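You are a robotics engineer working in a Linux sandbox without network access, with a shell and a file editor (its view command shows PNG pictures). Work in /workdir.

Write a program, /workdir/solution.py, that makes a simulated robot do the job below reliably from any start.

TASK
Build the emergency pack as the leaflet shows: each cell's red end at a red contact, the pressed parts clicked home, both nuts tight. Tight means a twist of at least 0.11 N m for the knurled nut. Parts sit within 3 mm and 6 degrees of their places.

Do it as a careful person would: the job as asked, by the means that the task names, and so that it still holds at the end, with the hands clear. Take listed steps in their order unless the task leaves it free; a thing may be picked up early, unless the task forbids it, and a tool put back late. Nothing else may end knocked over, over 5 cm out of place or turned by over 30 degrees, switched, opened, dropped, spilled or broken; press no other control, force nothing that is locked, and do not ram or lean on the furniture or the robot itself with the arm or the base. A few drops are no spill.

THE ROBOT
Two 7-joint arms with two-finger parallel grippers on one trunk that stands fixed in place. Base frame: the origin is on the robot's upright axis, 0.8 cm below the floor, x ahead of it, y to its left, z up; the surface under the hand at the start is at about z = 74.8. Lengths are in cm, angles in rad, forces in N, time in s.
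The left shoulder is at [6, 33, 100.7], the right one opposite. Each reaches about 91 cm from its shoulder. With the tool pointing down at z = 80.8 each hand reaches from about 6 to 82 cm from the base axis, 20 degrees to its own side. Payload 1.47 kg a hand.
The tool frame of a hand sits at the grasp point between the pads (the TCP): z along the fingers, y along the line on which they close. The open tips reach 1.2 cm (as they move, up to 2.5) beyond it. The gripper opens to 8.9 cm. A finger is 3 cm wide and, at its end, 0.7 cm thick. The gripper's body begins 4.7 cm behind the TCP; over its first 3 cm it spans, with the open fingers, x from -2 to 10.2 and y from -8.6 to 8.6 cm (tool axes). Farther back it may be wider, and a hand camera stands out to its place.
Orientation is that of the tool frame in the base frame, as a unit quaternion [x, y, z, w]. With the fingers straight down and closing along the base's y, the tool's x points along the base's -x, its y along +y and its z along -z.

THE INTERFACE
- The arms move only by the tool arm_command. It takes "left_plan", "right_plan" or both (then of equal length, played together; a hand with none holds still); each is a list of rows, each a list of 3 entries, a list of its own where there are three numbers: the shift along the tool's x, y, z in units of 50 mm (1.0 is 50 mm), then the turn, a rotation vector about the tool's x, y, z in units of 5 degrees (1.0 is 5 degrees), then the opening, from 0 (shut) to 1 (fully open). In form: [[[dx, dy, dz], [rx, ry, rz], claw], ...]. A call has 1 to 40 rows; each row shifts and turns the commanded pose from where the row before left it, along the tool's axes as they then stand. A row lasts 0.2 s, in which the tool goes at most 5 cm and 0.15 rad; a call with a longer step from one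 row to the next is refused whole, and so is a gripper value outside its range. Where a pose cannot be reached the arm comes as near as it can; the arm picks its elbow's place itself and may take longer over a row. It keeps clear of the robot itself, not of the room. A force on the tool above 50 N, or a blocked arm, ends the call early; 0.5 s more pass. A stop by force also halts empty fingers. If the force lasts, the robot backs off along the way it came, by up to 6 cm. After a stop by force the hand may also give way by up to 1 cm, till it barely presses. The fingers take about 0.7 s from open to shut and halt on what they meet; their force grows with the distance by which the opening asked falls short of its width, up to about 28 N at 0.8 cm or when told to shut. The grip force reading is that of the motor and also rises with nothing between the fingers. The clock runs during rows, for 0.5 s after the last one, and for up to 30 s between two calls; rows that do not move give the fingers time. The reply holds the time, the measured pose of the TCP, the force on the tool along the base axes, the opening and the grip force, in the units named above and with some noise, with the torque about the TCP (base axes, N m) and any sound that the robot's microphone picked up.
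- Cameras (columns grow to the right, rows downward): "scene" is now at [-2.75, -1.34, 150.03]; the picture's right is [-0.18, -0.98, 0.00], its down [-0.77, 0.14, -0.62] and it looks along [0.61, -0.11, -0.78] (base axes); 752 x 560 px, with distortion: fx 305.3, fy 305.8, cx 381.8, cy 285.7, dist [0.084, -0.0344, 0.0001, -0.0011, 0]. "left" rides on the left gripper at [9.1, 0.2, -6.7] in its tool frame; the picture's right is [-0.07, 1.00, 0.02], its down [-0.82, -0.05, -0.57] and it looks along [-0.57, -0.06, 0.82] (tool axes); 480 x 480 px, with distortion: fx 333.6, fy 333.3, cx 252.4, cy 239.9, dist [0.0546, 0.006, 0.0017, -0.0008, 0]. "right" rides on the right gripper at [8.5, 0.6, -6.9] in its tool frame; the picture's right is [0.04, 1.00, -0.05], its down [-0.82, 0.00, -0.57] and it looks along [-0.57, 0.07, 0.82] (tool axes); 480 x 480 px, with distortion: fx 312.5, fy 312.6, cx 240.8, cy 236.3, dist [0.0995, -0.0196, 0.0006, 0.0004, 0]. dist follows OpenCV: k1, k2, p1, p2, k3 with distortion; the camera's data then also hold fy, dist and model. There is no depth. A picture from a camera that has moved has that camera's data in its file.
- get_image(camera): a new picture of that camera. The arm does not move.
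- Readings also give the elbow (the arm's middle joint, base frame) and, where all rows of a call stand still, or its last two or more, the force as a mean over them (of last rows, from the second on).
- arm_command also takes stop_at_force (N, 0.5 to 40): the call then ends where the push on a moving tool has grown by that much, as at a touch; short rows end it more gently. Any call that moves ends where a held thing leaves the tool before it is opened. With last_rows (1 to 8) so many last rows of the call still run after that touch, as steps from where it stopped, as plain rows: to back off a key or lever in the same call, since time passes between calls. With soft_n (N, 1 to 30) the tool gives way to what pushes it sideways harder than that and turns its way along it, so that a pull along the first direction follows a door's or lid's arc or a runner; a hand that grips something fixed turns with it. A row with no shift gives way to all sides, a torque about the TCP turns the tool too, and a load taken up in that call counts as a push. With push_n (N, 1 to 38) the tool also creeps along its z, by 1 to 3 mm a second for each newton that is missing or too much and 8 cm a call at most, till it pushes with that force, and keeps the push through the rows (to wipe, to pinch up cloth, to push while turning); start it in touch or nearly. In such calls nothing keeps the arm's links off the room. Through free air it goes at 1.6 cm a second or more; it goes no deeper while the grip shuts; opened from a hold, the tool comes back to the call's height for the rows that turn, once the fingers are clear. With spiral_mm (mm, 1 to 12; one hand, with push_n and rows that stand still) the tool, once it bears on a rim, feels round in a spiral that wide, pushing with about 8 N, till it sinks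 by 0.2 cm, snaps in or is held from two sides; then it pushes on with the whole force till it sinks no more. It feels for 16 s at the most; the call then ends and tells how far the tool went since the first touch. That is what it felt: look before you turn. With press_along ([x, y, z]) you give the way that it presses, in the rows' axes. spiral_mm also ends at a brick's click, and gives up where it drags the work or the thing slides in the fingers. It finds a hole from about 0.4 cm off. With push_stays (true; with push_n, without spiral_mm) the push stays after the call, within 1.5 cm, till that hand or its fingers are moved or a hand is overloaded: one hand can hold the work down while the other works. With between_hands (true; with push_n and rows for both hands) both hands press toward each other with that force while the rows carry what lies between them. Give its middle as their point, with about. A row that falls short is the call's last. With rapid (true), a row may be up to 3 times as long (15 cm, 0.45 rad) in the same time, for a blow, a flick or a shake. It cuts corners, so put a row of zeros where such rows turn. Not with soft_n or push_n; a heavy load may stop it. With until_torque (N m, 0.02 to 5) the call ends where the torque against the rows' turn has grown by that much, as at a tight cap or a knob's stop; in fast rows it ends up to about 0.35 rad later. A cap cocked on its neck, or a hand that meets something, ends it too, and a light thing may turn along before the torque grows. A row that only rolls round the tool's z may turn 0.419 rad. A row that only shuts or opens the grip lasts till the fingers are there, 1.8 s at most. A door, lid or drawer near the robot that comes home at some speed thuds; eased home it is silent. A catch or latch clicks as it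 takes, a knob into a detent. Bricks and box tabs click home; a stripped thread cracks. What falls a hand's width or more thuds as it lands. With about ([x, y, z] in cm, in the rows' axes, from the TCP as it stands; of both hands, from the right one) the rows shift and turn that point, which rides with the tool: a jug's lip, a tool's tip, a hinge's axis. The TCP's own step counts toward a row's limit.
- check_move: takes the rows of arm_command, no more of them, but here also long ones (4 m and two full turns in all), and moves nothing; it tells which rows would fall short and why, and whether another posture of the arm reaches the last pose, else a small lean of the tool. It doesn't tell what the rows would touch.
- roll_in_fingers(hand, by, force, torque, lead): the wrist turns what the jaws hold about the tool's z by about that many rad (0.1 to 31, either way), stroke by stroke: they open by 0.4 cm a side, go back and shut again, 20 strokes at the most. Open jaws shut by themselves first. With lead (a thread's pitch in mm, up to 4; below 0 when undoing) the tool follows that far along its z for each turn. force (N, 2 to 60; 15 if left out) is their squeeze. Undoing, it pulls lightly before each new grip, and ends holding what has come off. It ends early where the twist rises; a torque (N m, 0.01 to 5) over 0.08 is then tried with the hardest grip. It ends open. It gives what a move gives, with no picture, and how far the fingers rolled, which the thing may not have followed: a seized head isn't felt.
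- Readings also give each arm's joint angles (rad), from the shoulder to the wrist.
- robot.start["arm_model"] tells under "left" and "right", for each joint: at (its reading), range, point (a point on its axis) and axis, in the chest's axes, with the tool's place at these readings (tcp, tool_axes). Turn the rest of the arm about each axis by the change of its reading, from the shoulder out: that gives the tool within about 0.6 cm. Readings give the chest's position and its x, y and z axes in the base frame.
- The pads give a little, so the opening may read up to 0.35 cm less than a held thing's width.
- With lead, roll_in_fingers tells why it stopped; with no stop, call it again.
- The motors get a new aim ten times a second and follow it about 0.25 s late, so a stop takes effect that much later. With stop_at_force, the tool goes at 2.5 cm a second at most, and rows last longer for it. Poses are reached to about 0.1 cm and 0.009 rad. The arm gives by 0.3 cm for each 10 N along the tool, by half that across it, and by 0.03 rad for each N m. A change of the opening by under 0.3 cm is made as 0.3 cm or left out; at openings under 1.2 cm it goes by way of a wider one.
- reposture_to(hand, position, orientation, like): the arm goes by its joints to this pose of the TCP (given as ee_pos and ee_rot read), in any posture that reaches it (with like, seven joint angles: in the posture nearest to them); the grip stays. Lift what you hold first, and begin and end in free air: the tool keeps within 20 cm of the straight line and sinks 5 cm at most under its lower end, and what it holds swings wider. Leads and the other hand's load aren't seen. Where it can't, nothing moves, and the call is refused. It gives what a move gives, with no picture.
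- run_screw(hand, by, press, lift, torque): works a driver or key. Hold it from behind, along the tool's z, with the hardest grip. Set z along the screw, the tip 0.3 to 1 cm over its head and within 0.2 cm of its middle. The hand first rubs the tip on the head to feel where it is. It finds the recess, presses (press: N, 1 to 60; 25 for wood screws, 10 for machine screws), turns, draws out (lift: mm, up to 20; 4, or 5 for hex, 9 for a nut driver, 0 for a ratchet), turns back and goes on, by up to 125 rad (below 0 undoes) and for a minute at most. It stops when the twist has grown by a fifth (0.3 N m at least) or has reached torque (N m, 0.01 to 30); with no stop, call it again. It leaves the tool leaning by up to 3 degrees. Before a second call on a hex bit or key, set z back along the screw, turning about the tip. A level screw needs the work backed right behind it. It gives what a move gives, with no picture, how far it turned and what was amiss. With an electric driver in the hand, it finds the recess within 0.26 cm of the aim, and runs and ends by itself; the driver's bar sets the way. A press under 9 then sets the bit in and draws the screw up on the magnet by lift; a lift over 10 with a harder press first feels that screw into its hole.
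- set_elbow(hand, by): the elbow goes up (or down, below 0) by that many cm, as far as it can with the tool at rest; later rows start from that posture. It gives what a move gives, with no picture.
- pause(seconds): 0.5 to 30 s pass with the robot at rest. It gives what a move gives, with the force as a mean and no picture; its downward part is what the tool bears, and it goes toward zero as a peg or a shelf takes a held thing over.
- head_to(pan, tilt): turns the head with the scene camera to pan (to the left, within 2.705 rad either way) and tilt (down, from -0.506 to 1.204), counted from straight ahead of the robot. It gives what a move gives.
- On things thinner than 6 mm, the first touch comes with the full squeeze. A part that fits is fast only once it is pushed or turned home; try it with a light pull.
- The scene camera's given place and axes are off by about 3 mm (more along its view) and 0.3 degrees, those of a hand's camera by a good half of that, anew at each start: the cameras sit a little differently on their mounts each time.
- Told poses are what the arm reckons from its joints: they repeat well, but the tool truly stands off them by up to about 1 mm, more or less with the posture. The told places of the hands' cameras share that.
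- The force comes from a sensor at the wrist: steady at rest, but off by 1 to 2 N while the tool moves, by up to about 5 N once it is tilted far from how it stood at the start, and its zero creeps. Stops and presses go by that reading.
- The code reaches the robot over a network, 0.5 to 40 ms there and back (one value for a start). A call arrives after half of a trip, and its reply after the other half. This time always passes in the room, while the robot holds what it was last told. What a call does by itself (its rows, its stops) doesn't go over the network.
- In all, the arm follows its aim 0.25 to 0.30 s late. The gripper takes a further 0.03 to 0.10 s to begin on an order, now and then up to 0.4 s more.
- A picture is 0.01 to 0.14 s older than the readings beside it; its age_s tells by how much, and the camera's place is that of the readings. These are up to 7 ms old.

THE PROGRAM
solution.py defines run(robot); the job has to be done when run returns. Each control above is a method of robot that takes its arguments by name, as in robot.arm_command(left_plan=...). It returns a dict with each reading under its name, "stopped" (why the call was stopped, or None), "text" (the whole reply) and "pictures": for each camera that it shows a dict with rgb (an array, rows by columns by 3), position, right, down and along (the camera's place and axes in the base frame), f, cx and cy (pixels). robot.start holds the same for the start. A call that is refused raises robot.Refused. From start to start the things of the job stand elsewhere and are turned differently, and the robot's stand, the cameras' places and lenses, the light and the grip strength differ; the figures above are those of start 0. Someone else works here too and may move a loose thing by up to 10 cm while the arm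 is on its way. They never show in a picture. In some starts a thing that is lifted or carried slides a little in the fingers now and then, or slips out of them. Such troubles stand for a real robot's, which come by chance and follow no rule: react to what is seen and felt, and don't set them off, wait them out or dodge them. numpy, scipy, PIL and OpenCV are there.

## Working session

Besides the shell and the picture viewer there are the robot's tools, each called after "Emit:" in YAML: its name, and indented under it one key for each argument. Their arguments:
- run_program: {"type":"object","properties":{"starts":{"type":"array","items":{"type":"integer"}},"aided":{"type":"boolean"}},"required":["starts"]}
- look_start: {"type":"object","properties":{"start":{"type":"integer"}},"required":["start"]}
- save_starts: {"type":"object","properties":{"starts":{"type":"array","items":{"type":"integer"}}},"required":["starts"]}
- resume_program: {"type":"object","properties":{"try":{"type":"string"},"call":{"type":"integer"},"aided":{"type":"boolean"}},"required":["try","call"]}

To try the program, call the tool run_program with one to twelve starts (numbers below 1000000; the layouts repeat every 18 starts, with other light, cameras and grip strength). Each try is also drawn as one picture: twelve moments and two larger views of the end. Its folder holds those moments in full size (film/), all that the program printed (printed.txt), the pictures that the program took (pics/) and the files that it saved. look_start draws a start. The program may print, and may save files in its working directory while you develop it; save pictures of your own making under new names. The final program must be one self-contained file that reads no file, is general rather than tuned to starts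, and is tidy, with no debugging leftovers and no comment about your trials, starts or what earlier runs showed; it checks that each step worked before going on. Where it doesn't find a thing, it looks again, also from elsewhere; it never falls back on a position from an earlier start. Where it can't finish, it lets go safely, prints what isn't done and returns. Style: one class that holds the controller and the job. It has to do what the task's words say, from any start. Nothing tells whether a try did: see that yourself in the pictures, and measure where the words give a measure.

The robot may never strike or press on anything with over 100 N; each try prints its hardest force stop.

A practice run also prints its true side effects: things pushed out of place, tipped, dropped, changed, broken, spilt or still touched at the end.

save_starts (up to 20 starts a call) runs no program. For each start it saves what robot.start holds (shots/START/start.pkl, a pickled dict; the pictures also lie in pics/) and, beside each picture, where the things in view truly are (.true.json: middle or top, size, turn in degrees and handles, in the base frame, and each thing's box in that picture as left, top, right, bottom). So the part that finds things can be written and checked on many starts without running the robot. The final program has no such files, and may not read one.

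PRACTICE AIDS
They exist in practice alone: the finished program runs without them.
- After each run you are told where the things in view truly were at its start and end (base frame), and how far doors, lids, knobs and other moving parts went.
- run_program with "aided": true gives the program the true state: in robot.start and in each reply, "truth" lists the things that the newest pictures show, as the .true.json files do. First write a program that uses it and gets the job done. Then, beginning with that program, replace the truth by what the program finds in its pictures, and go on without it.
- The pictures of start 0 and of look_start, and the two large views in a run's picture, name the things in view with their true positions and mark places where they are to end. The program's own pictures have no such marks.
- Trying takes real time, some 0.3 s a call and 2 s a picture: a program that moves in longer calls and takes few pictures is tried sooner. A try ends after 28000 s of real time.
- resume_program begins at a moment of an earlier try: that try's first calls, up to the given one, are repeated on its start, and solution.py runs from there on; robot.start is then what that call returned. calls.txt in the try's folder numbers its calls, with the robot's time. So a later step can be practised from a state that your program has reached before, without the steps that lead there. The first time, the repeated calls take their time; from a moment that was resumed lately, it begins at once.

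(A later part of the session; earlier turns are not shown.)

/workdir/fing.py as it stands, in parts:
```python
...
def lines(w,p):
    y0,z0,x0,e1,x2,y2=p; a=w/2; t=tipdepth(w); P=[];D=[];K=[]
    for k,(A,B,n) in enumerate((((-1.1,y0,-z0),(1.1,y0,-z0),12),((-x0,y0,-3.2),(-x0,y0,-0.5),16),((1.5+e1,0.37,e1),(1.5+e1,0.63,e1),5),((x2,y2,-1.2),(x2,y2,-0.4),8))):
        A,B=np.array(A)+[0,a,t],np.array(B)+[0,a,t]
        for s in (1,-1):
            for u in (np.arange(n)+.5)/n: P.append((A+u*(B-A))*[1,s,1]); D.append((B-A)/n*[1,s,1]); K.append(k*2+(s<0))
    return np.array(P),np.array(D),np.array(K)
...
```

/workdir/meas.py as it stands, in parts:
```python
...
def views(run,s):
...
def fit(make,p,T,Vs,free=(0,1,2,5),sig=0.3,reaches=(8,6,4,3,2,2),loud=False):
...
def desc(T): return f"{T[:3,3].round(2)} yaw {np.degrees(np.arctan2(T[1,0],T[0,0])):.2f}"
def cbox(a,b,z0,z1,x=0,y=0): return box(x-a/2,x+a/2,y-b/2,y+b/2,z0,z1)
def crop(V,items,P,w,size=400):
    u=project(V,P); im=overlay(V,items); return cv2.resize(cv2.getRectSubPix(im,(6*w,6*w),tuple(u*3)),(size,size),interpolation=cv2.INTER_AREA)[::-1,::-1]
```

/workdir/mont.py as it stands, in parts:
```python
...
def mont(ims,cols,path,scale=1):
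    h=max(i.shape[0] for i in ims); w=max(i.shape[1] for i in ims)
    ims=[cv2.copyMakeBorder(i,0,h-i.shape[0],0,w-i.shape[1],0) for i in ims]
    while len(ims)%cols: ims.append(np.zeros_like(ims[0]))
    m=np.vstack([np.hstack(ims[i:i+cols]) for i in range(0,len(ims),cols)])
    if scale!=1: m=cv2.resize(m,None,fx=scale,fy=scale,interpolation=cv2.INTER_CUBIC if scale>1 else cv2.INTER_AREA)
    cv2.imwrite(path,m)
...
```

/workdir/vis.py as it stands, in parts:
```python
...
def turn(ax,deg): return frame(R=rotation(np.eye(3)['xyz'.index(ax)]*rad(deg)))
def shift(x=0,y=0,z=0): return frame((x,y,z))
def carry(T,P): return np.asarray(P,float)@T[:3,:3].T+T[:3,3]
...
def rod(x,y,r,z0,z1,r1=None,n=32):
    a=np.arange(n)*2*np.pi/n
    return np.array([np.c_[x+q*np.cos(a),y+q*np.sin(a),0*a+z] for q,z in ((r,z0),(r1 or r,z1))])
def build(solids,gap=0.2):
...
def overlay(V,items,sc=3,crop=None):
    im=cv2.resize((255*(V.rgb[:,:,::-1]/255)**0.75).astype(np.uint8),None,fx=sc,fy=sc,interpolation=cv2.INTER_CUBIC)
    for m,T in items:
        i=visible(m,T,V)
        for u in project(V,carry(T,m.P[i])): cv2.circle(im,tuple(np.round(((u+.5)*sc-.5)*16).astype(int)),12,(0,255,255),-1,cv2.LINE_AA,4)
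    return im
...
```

View /workdir/v/a.png

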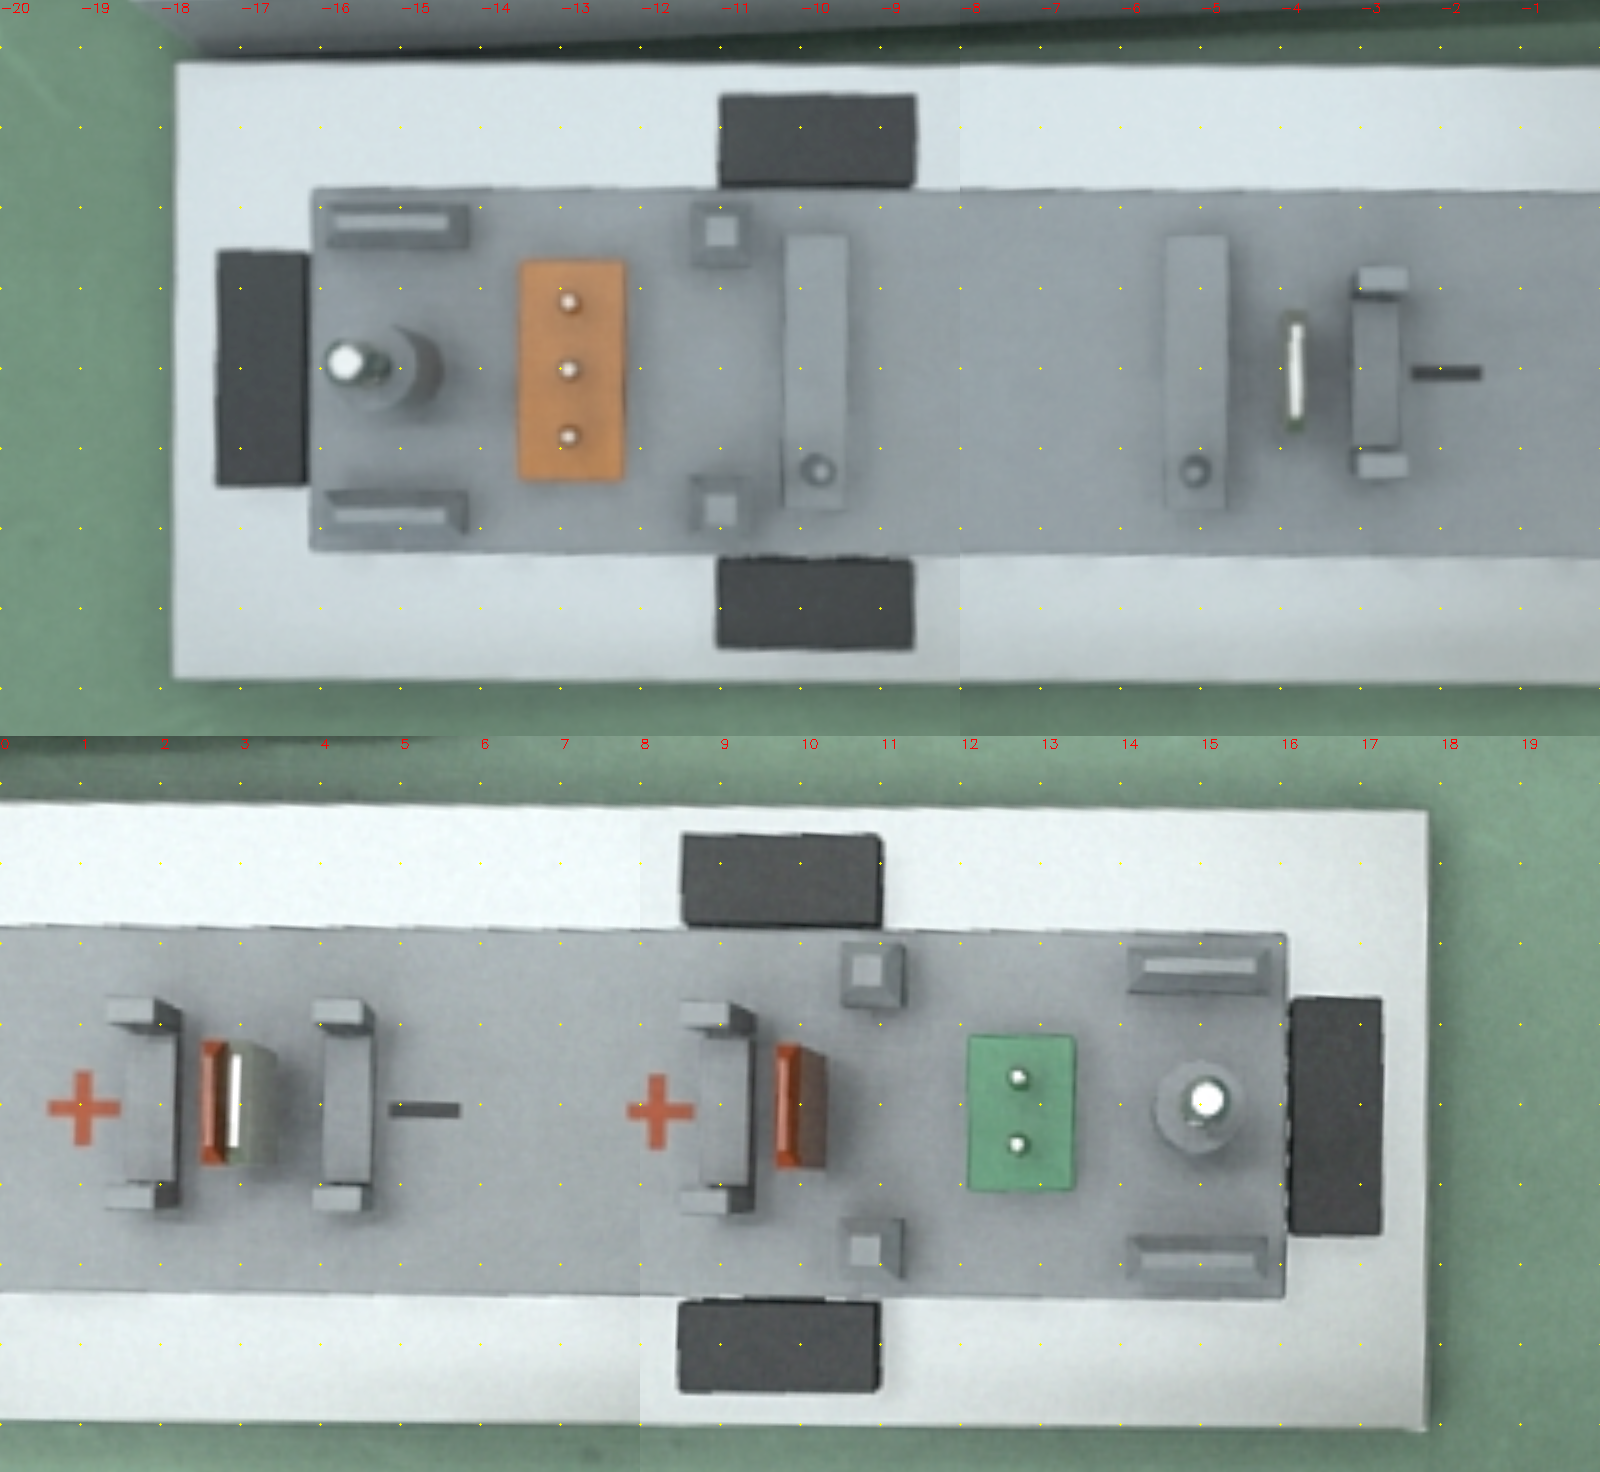

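View /workdir/v/b.png

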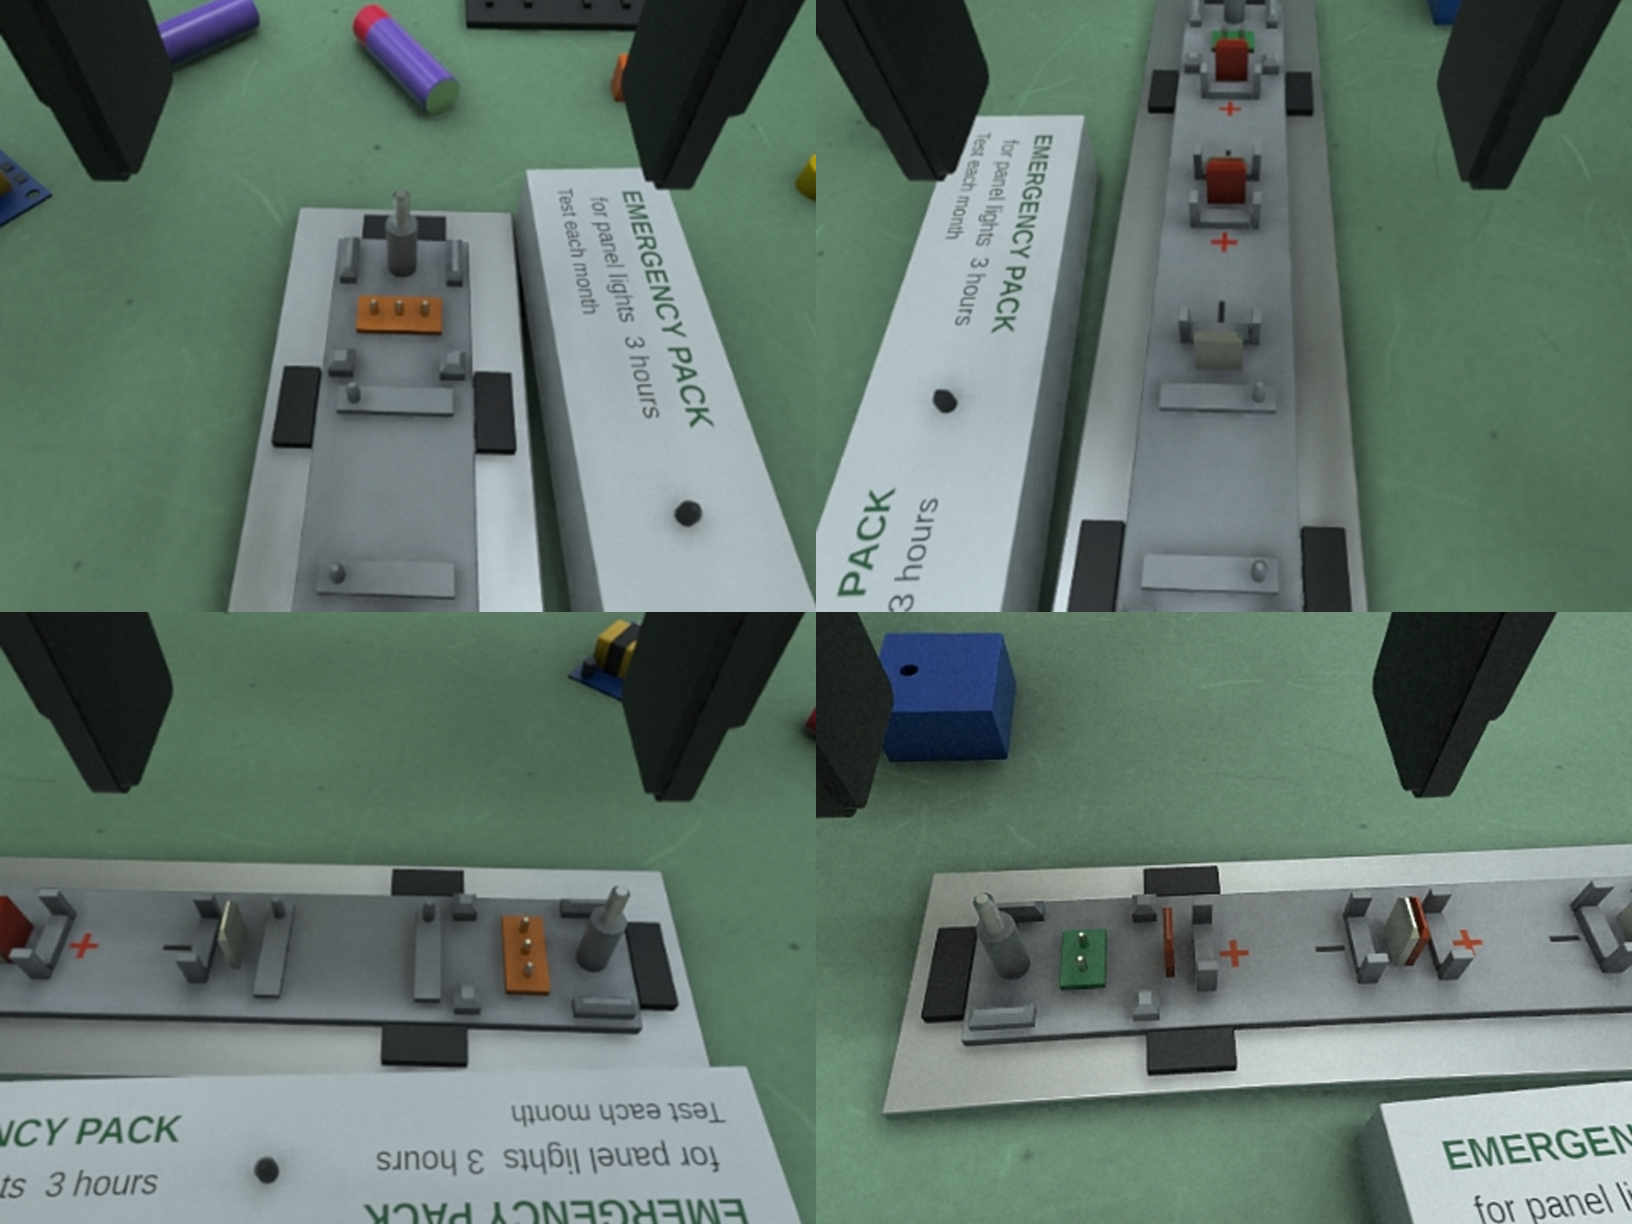

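```bash
cd /workdir; cat > /tmp/m.py <<'E'
import sys; sys.path.insert(0,'/workdir')
from meas import *
Vs=views('008',5); T0=shift(62.2,-4.4,75.3)@turn('z',-95.3)
D=dict(jx=17.85,jy=3.88,cx=16.09,cy=2.29,ch=.31,sx0=8.55,sx1=11.02,sy0=2.35,sy1=3.48,sh=.25,ex0=16.15,ex1=17.28,ey=1.48,hx=12.81,hw=1.33,hh=.45,ho=2.73,hg=1.93,stx=14.91,str=.5,sth=2.55,thr=.25,thh=3.95,r1=-9.75,r2=-5.05,rw=.79,ry=1.71,rh=.55,py=-1.21,pr=.19,ph=1.0,c1=-3.7,c2=3.05,c3=3.31,c4=10.15,cw=.25,cyy=.77,chh=2.0,k1=-2.7,k2=2.0,k3=4.35,k4=9.1,kw=.59,ky0=.92,ky1=1.21,kh=1.7,kb=.6,hx2=12.81)
def make(p):
    d=NS(**dict(zip(D,p))); S=[cbox(2*d.jx,2*d.jy,-.6,0),cbox(2*d.cx,2*d.cy,0,d.ch),cbox(d.hw,d.ho,d.ch,d.hh,-d.hx),cbox(d.hw,d.hg,d.ch,d.hh,d.hx2)]
    for s in (1,-1):
        S+=[box(d.sx0,d.sx1,d.sy0,d.sy1,0,d.sh)*[s,t,1] for t in(1,-1)]+[box(d.ex0,d.ex1,-d.ey,d.ey,0,d.sh)*[s,1,1],rod(s*d.stx,0,d.str,d.ch,d.sth,n=16),rod(s*d.stx,0,d.thr,d.sth,d.thh,n=12)]
    for x in(d.r1,d.r2): S+=[cbox(d.rw,2*d.ry,d.ch,d.rh,x),rod(x,d.py,d.pr,d.rh,d.ph,n=10)]
    for x in(d.c1,d.c2,d.c3,d.c4): S+=[cbox(d.cw,2*d.cyy,d.ch,d.chh,x)]
    for x in(d.k1,d.k2,d.k3,d.k4): S+=[cbox(d.kw,2*d.ky0,d.ch,d.kb,x)]+[box(x-d.kw/2,x+d.kw/2,d.ky0,d.ky1,d.ch,d.kh)*[1,t,1] for t in(1,-1)]
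    return S
out=[];ims=[]
for h in('left','right'):
    ch=[V for V in Vs if V.name.startswith('ch') and V.hand==h]; p=list(D.values())
    _,T=fit(lambda _:make(p),[],T0,ch,free=range(6))
    p,T=fit(make,p,T,ch,free=range(6),sig=[.002 if k in('cx','ch') else .1 for k in D],reaches=(4,3,3,2,2,2),loud=True); out.append(p); print(desc(T),np.degrees(T[:2,2]))
    for V in ch: print('   ',V.name,desc(fit(lambda _:make(p),[],T,[V],reaches=(3,2,2))[1]),'|',desc(fit(lambda _:make(p),[],T,[V],free=(0,1,5),reaches=(3,2,2))[1]))
    ims.append(overlay(ch[7],[(build(make(p)),T)])[::-1,::-1][600:1080])
print(', '.join(f'{k} {a:.2f}/{b:.2f}' for k,a,b in zip(D,*out)))
mont(ims,1,'v/a.png')
vs=[V for V in Vs if V.name=='hood']; print(fit(lambda p:[cbox(p[0],p[1],0,p[2]),rod(p[3],p[4],p[5],p[2],p[6],n=12)],[23.21,4.61,3.05,0,0,.21,3.5],shift(69.7,1.2,74.7)@turn('z',-92),vs,loud=True))
vs=[V for V in Vs if V.name=='cell']; mk=lambda p:[carry(turn('y',90),rod(0,0,p[0],-p[1],p[2])),carry(turn('y',90),rod(0,0,p[0],p[2],p[1]))]; print(fit(mk,[.9,3.25,2.05],shift(54.4,24.7,75.6)@turn('z',-142),vs,loud=True))
vs=[V for V in Vs if V.name=='cover']; print(fit(lambda p:[cbox(p[0],p[1],0,p[2]),rod(p[3],0,p[4],p[2]-0.01,p[2]+0.001,n=12)],[4.35,4.55,2.35,1.0,.3],shift(48.4,-21.6,74.7)@turn('z',-95),vs,loud=True))
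for V in Vs:
    if V.name=='board': print([(t['centre'],t['yaw']) for t in V.truth if 'board' in t['name']],V.tool[:3,3].round(1))
mont([cv2.resize(V.rgb[::-1,::-1,::-1],(300,300),interpolation=3) for V in Vs[7:17]],5,'v/b.png')
E
python3 /tmp/m.py
```

```text
[(0.39, 0.55), (0.31, 0.73), (0.42, 0.47), (0.35, 0.68), (0.28, 0.69), (0.27, 0.77), (0.41, 0.5), (0.35, 0.57)]
[62.13 -4.41 75.4 ] yaw -95.30 [ 0.13127949 -0.13056529]
    ch-12 [62.1  -4.39 75.4 ] yaw -95.29 | [62.1  -4.39 75.4 ] yaw -95.29
    ch-5 [62.12 -4.4  75.38] yaw -95.29 | [62.12 -4.4  75.4 ] yaw -95.29
    ch1 [62.09 -4.41 75.4 ] yaw -95.28 | [62.09 -4.41 75.4 ] yaw -95.28
    ch-12 [62.15 -4.41 75.41] yaw -95.30 | [62.15 -4.41 75.4 ] yaw -95.30
    ch-4 [62.14 -4.41 75.43] yaw -95.31 | [62.14 -4.41 75.4 ] yaw -95.31
    ch-11 [62.15 -4.41 75.42] yaw -95.28 | [62.15 -4.42 75.4 ] yaw -95.28
    ch-3 [62.16 -4.43 75.39] yaw -95.29 | [62.16 -4.42 75.4 ] yaw -95.28
    ch-9 [62.11 -4.42 75.39] yaw -95.32 | [62.12 -4.42 75.4 ] yaw -95.31
[(0.34, 0.61), (0.36, 0.61), (0.35, 0.53), (0.29, 0.61), (0.36, 0.51), (0.4, 0.44), (0.34, 0.59), (0.33, 0.5)]
[62.16 -4.41 75.34] yaw -95.29 [0.56924199 0.13346152]
    ch12 [62.15 -4.4  75.36] yaw -95.38 | [62.15 -4.4  75.34] yaw -95.39
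    ch5 [62.14 -4.41 75.37] yaw -95.34 | [62.14 -4.41 75.34] yaw -95.35
    ch-1 [62.13 -4.41 75.36] yaw -95.37 | [62.13 -4.41 75.34] yaw -95.37
    ch11 [62.17 -4.41 75.37] yaw -95.33 | [62.17 -4.41 75.34] yaw -95.32
    ch3 [62.18 -4.42 75.37] yaw -95.32 | [62.18 -4.41 75.34] yaw -95.32
    ch12 [62.19 -4.41 75.35] yaw -95.33 | [62.19 -4.42 75.34] yaw -95.33
    ch4 [62.17 -4.42 75.31] yaw -95.31 | [62.18 -4.41 75.34] yaw -95.32
    ch9 [62.16 -4.41 75.36] yaw -95.25 | [62.15 -4.41 75.34] yaw -95.26
jx 17.83/17.84, jy 3.89/3.90, cx 16.09/16.09, cy 2.28/2.28, ch 0.32/0.31, sx0 8.52/8.51, sx1 11.06/11.00, sy0 2.32/2.33, sy1 3.48/3.45, sh 0.22/0.36, ex0 16.12/16.09, ex1 17.32/17.26, ey 1.49/1.48, hx 12.84/12.75, hw 1.32/1.31, hh 0.49/0.53, ho 2.72/2.72, hg 1.85/1.93, stx 14.90/14.88, str 0.49/0.48, sth 2.52/2.61, thr 0.23/0.21, thh 3.94/3.98, r1 -9.79/-9.88, r2 -5.08/-5.06, rw 0.80/0.80, ry 1.67/1.70, rh 0.60/0.56, py -1.20/-1.21, pr 0.20/0.21, ph 0.98/0.98, c1 -3.75/-3.74, c2 2.99/3.04, c3 3.25/3.30, c4 10.16/10.14, cw 0.23/0.23, cyy 0.71/0.72, chh 2.00/2.09, k1 -2.76/-2.69, k2 1.96/1.98, k3 4.31/4.37, k4 9.12/9.09, kw 0.56/0.57, ky0 0.92/0.91, ky1 1.22/1.21, kh 1.68/1.78, kb 0.68/0.66, hx2 12.78/12.80
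[(0.37, 0.83), (0.42, 0.81), (0.19, 0.97), (0.11, 0.97)]
(array([ 2.30183094e+01,  4.54504174e+00,  2.87445481e+00, -7.68663467e-03,
        1.04334378e-02,  2.33620605e-01,  3.33419594e+00]), array([[-4.29403414e-02,  9.99077638e-01,  0.00000000e+00,
         6.96935633e+01],
       [-9.99077638e-01, -4.29403414e-02,  0.00000000e+00,
         1.25257496e+00],
       [ 0.00000000e+00,  0.00000000e+00,  1.00000000e+00,
         7.48507999e+01],
       [ 0.00000000e+00,  0.00000000e+00,  0.00000000e+00,
         1.00000000e+00]]))
[(0.46, 0.45), (0.32, 0.62), (0.27, 0.83), (0.26, 0.84)]
(array([0.89979061, 3.17163998, 1.87628422]), array([[-0.78404083,  0.62070925,  0.        , 54.45586563],
       [-0.62070925, -0.78404083,  0.        , 24.7042213 ],
       [ 0.        ,  0.        ,  1.        , 75.5829603 ],
       [ 0.        ,  0.        ,  0.        ,  1.        ]]))
[(0.59, 0.27), (0.25, 0.87), (0.22, 0.91), (0.17, 1.0)]
(array([4.31543154, 4.51008868, 2.32425853, 0.98603232, 0.33295393]), array([[ -0.0886482 ,   0.996063  ,   0.        ,  48.40704618],
       [ -0.996063  ,  -0.0886482 ,   0.        , -21.64592797],
       [  0.        ,   0.        ,   1.        ,  74.84565674],
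       [  0.        ,   0.        ,   0.        ,   1.        ]]))
[([46.0, 24.7, 75.5], 143.0)] [42.2 16.3 79.8]
[([46.0, 24.7, 75.5], 143.0)] [47.8 17.4 81.6]
[([46.0, 24.7, 75.5], 143.0)] [45.8 17.3 81.6]
[([46.0, 24.7, 75.5], 143.0)] [45.9 15.3 81.7]
[([46.0, 24.7, 75.5], 143.0)] [47.6 15.1 81.7]
```

View /workdir/v/a.png

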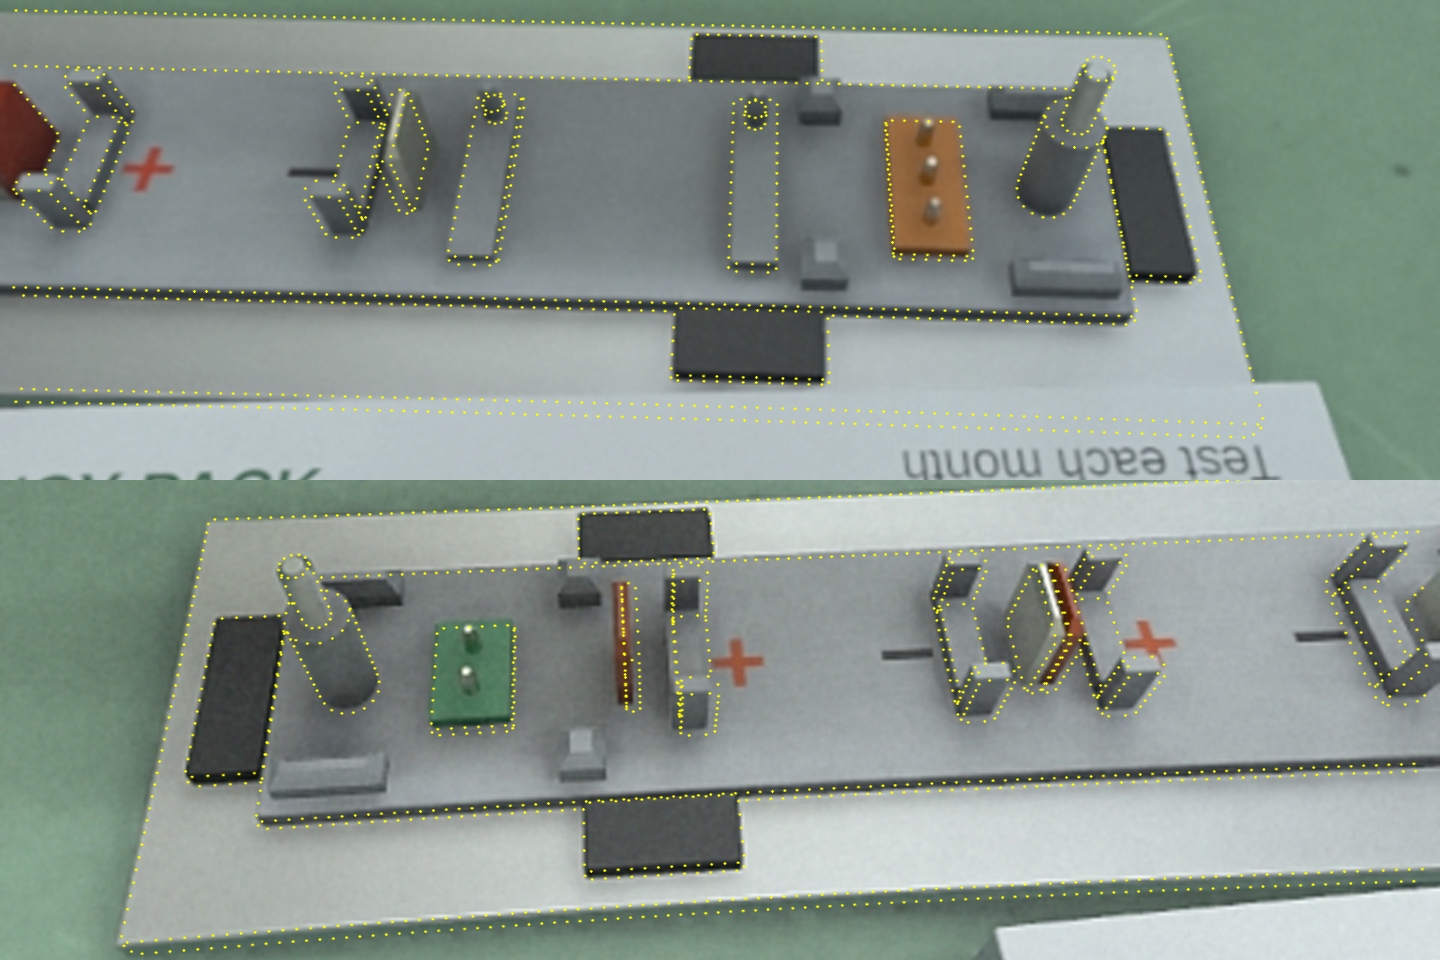

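View /workdir/v/b.png

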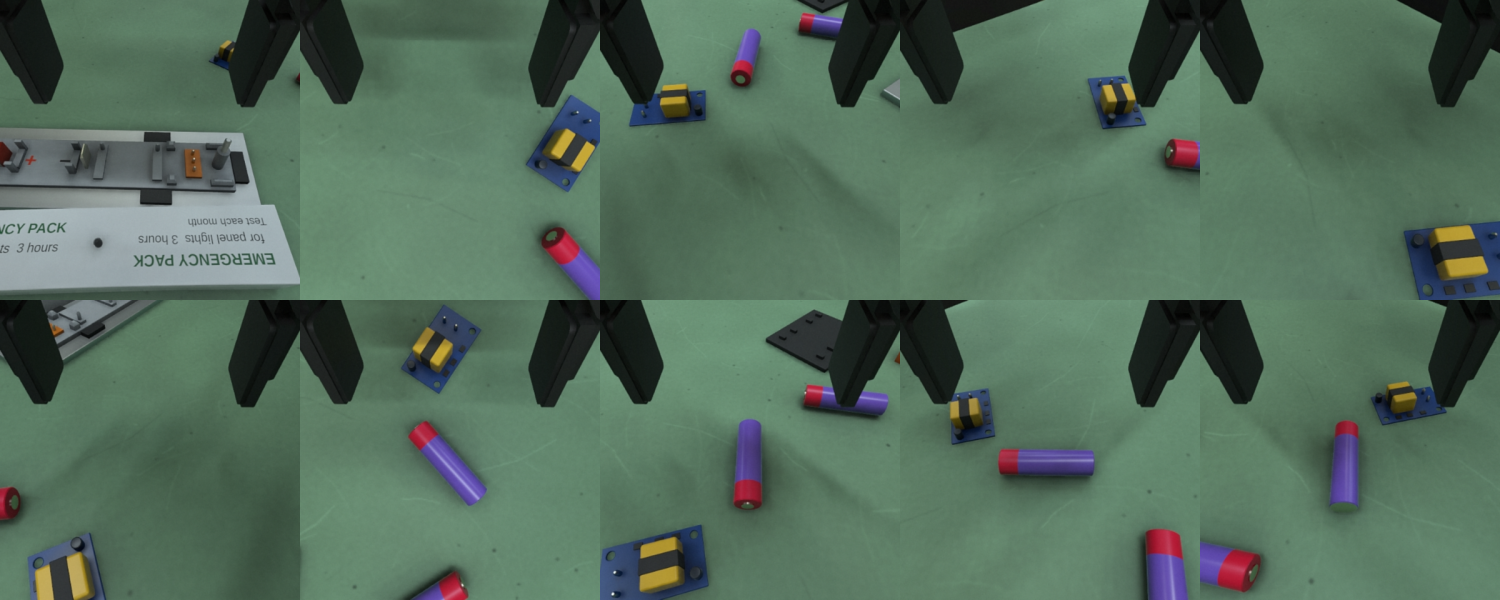

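```bash
cd /workdir; sed -i 's/(1.5+e1,0.37,e1),(1.5+e1,0.63,e1)/(1.58+e1,0.37,e1-.09),(1.58+e1,0.63,e1-.09)/' fing.py; sed -i 's/^FP=.*/FP=np.array([0.008,0.17,1.463,-0.089,1.579,0.705])/' meas.py; sed -i 's/hx=12.81,hw=1.33,hh=.45/hx=12.8,hw=1.31,hh=.5/; s/^for V in Vs:$/for V in []:/' /tmp/m.py
cat >> /tmp/m.py <<'E'
mk=lambda p:[cbox(5.79,3.39,0,.16),cbox(p[0],p[1],.16,p[2],p[3],p[4]),rod(p[5],p[6],p[7],.16,p[8],n=12)]+[rod(s*p[9],p[10],p[11],.159,.161,n=12) for s in(1,-1)]
p=[1.93,2.15,1.6,-.79,.19,-2.4,1.0,.28,.9,2.39,-1.19,.22]
vs=[V for V in views('005',1) if V.name.startswith('board')]; p1,T1=fit(mk,p,shift(59.56,31.13,73.35)@turn('z',153),vs,loud=True); print(p1.round(2),desc(T1))
v2=[Vs[i] for i in(8,9,10,12,14,16)]; p2,T2=fit(mk,p,shift(46,24.7,74.7)@turn('z',143),v2,loud=True); print(p2.round(2),desc(T2))
ims=[]
for V,T in [(V,T1) for V in vs]+[(V,T2) for V in (Vs[8],Vs[9],Vs[13])]:
    T=fit(lambda _:mk(p1),[],T,[V],free=(0,1,5))[1]
    ims.append(crop(V,[(build(mk(p1)+[rod(1.9,y,.1,.16,.8,n=8) for y in(-.3,.7)]),T)],carry(T,[1.9,.2,.4]),30,500))
mont(ims,3,'v/a.png')
E
python3 /tmp/m.py | grep -v "^  *\[\|^      " | cut -c1-1200
```

```text
[(0.32, 0.75), (0.22, 0.85), (0.35, 0.71), (0.25, 0.8), (0.25, 0.78), (0.25, 0.83), (0.35, 0.68), (0.33, 0.65)]
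[62.14 -4.36 75.42] yaw -95.31 [0.12636264 0.0028606 ]
    ch-12 [62.12 -4.35 75.42] yaw -95.30 | [62.12 -4.35 75.42] yaw -95.30
    ch-5 [62.14 -4.35 75.41] yaw -95.30 | [62.14 -4.35 75.42] yaw -95.30
    ch1 [62.12 -4.36 75.41] yaw -95.28 | [62.12 -4.36 75.42] yaw -95.28
    ch-12 [62.15 -4.35 75.42] yaw -95.30 | [62.15 -4.35 75.42] yaw -95.30
    ch-4 [62.14 -4.35 75.44] yaw -95.31 | [62.14 -4.35 75.42] yaw -95.31
    ch-11 [62.15 -4.36 75.43] yaw -95.29 | [62.15 -4.36 75.42] yaw -95.29
    ch-3 [62.17 -4.37 75.42] yaw -95.29 | [62.17 -4.37 75.42] yaw -95.29
    ch-9 [62.14 -4.37 75.41] yaw -95.28 | [62.14 -4.38 75.42] yaw -95.29
[(0.28, 0.76), (0.29, 0.77), (0.35, 0.59), (0.3, 0.65), (0.32, 0.66), (0.38, 0.53), (0.36, 0.62), (0.36, 0.5)]
[62.17 -4.4  75.44] yaw -95.31 [0.23184718 0.03205665]
    ch12 [62.17 -4.4  75.45] yaw -95.36 | [62.17 -4.4  75.44] yaw -95.36
    ch5 [62.16 -4.4  75.45] yaw -95.36 | [62.16 -4.4  75.44] yaw -95.36
    ch-1 [62.15 -4.4  75.45] yaw -95.36 | [62.15 -4.4  75.44] yaw -95.36
    ch11 [62.18 -4.41 75.47] yaw -95.34 | [62.18 -4.4  75.44] yaw -95.33
    ch3 [62.19 -4.41 75.47] yaw -95.35 | [62.19 -4.4  75.44] yaw -95.34
    ch12 [62.21 -4.41 75.44] yaw -95.40 | [62.22 -4.41 75.44] yaw -95.40
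    ch4 [62.2  -4.4  75.46] yaw -95.36 | [62.2  -4.41 75.44] yaw -95.36
    ch9 [62.17 -4.42 75.44] yaw -95.34 | [62.17 -4.42 75.44] yaw -95.33
jx 17.83/17.88, jy 3.91/3.90, cx 16.09/16.09, cy 2.29/2.30, ch 0.32/0.32, sx0 8.49/8.50, sx1 10.99/11.00, sy0 2.31/2.32, sy1 3.48/3.48, sh 0.28/0.31, ex0 16.14/16.11, ex1 17.28/17.29, ey 1.49/1.49, hx 12.79/12.68, hw 1.35/1.31, hh 0.47/0.58, ho 2.73/2.71, hg 1.90/1.94, stx 14.88/14.91, str 0.50/0.50, sth 2.53/2.54, thr 0.24/0.21, thh 3.98/3.94, r1 -9.78/-9.70, r2 -5.00/-5.03, rw 0.76/0.76, ry 1.67/1.70, rh 0.66/0.55, py -1.19/-1.19, pr 0.20/0.20, ph 1.04/1.01, c1 -3.66/-3.71, c2 3.06/3.04, c3 3.34/3.32, c4 10.26/10.23, cw 0.27/0.23, cyy 0.70/0.71, chh 2.00/2.04, k1 -2.74/-2.71, k2 2.00/2.02, k3 4.38/4.38, k4 9.20/9.13, kw 0.56/0.55, ky0 0.94/0.92, ky1 1.22/1.22, kh 1.67/1.72, kb 0.70/0.52, hx2 12.86/12.82
[(0.2, 1.0), (0.45, 0.74), (0.18, 0.98), (0.11, 0.96)]
(array([2.31340106e+01, 4.57551934e+00, 2.89392478e+00, 3.47775760e-03,
[(0.37, 0.7), (0.29, 0.72), (0.23, 0.86), (0.28, 0.91)]
(array([0.90227697, 3.17272907, 1.90520518]), array([[-0.78408547,  0.62065286,  0.        , 54.47037751],
[(0.43, 0.49), (0.2, 0.91), (0.18, 0.97), (0.16, 1.0)]
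(array([4.35713476, 4.55724096, 2.35306638, 0.99342042, 0.33451226]), array([[ -0.08693832,   0.9962137 ,   0.        ,  48.40899688],
[(0.28, 0.8), (0.25, 0.8), (0.27, 0.76)]
[ 1.87  2.16  1.59 -0.76  0.19 -2.41  1.    0.3   0.88  2.41 -1.17  0.23] [59.55 31.13 73.31] yaw 153.00
[(0.35, 0.65), (0.32, 0.72), (0.29, 0.81), (0.28, 0.84), (0.42, 0.38), (0.26, 0.81)]
[ 1.86  2.15  1.6  -0.76  0.19 -2.4   1.    0.28  0.89  2.4  -1.19  0.26] [46.01 24.74 74.69] yaw 143.27
```

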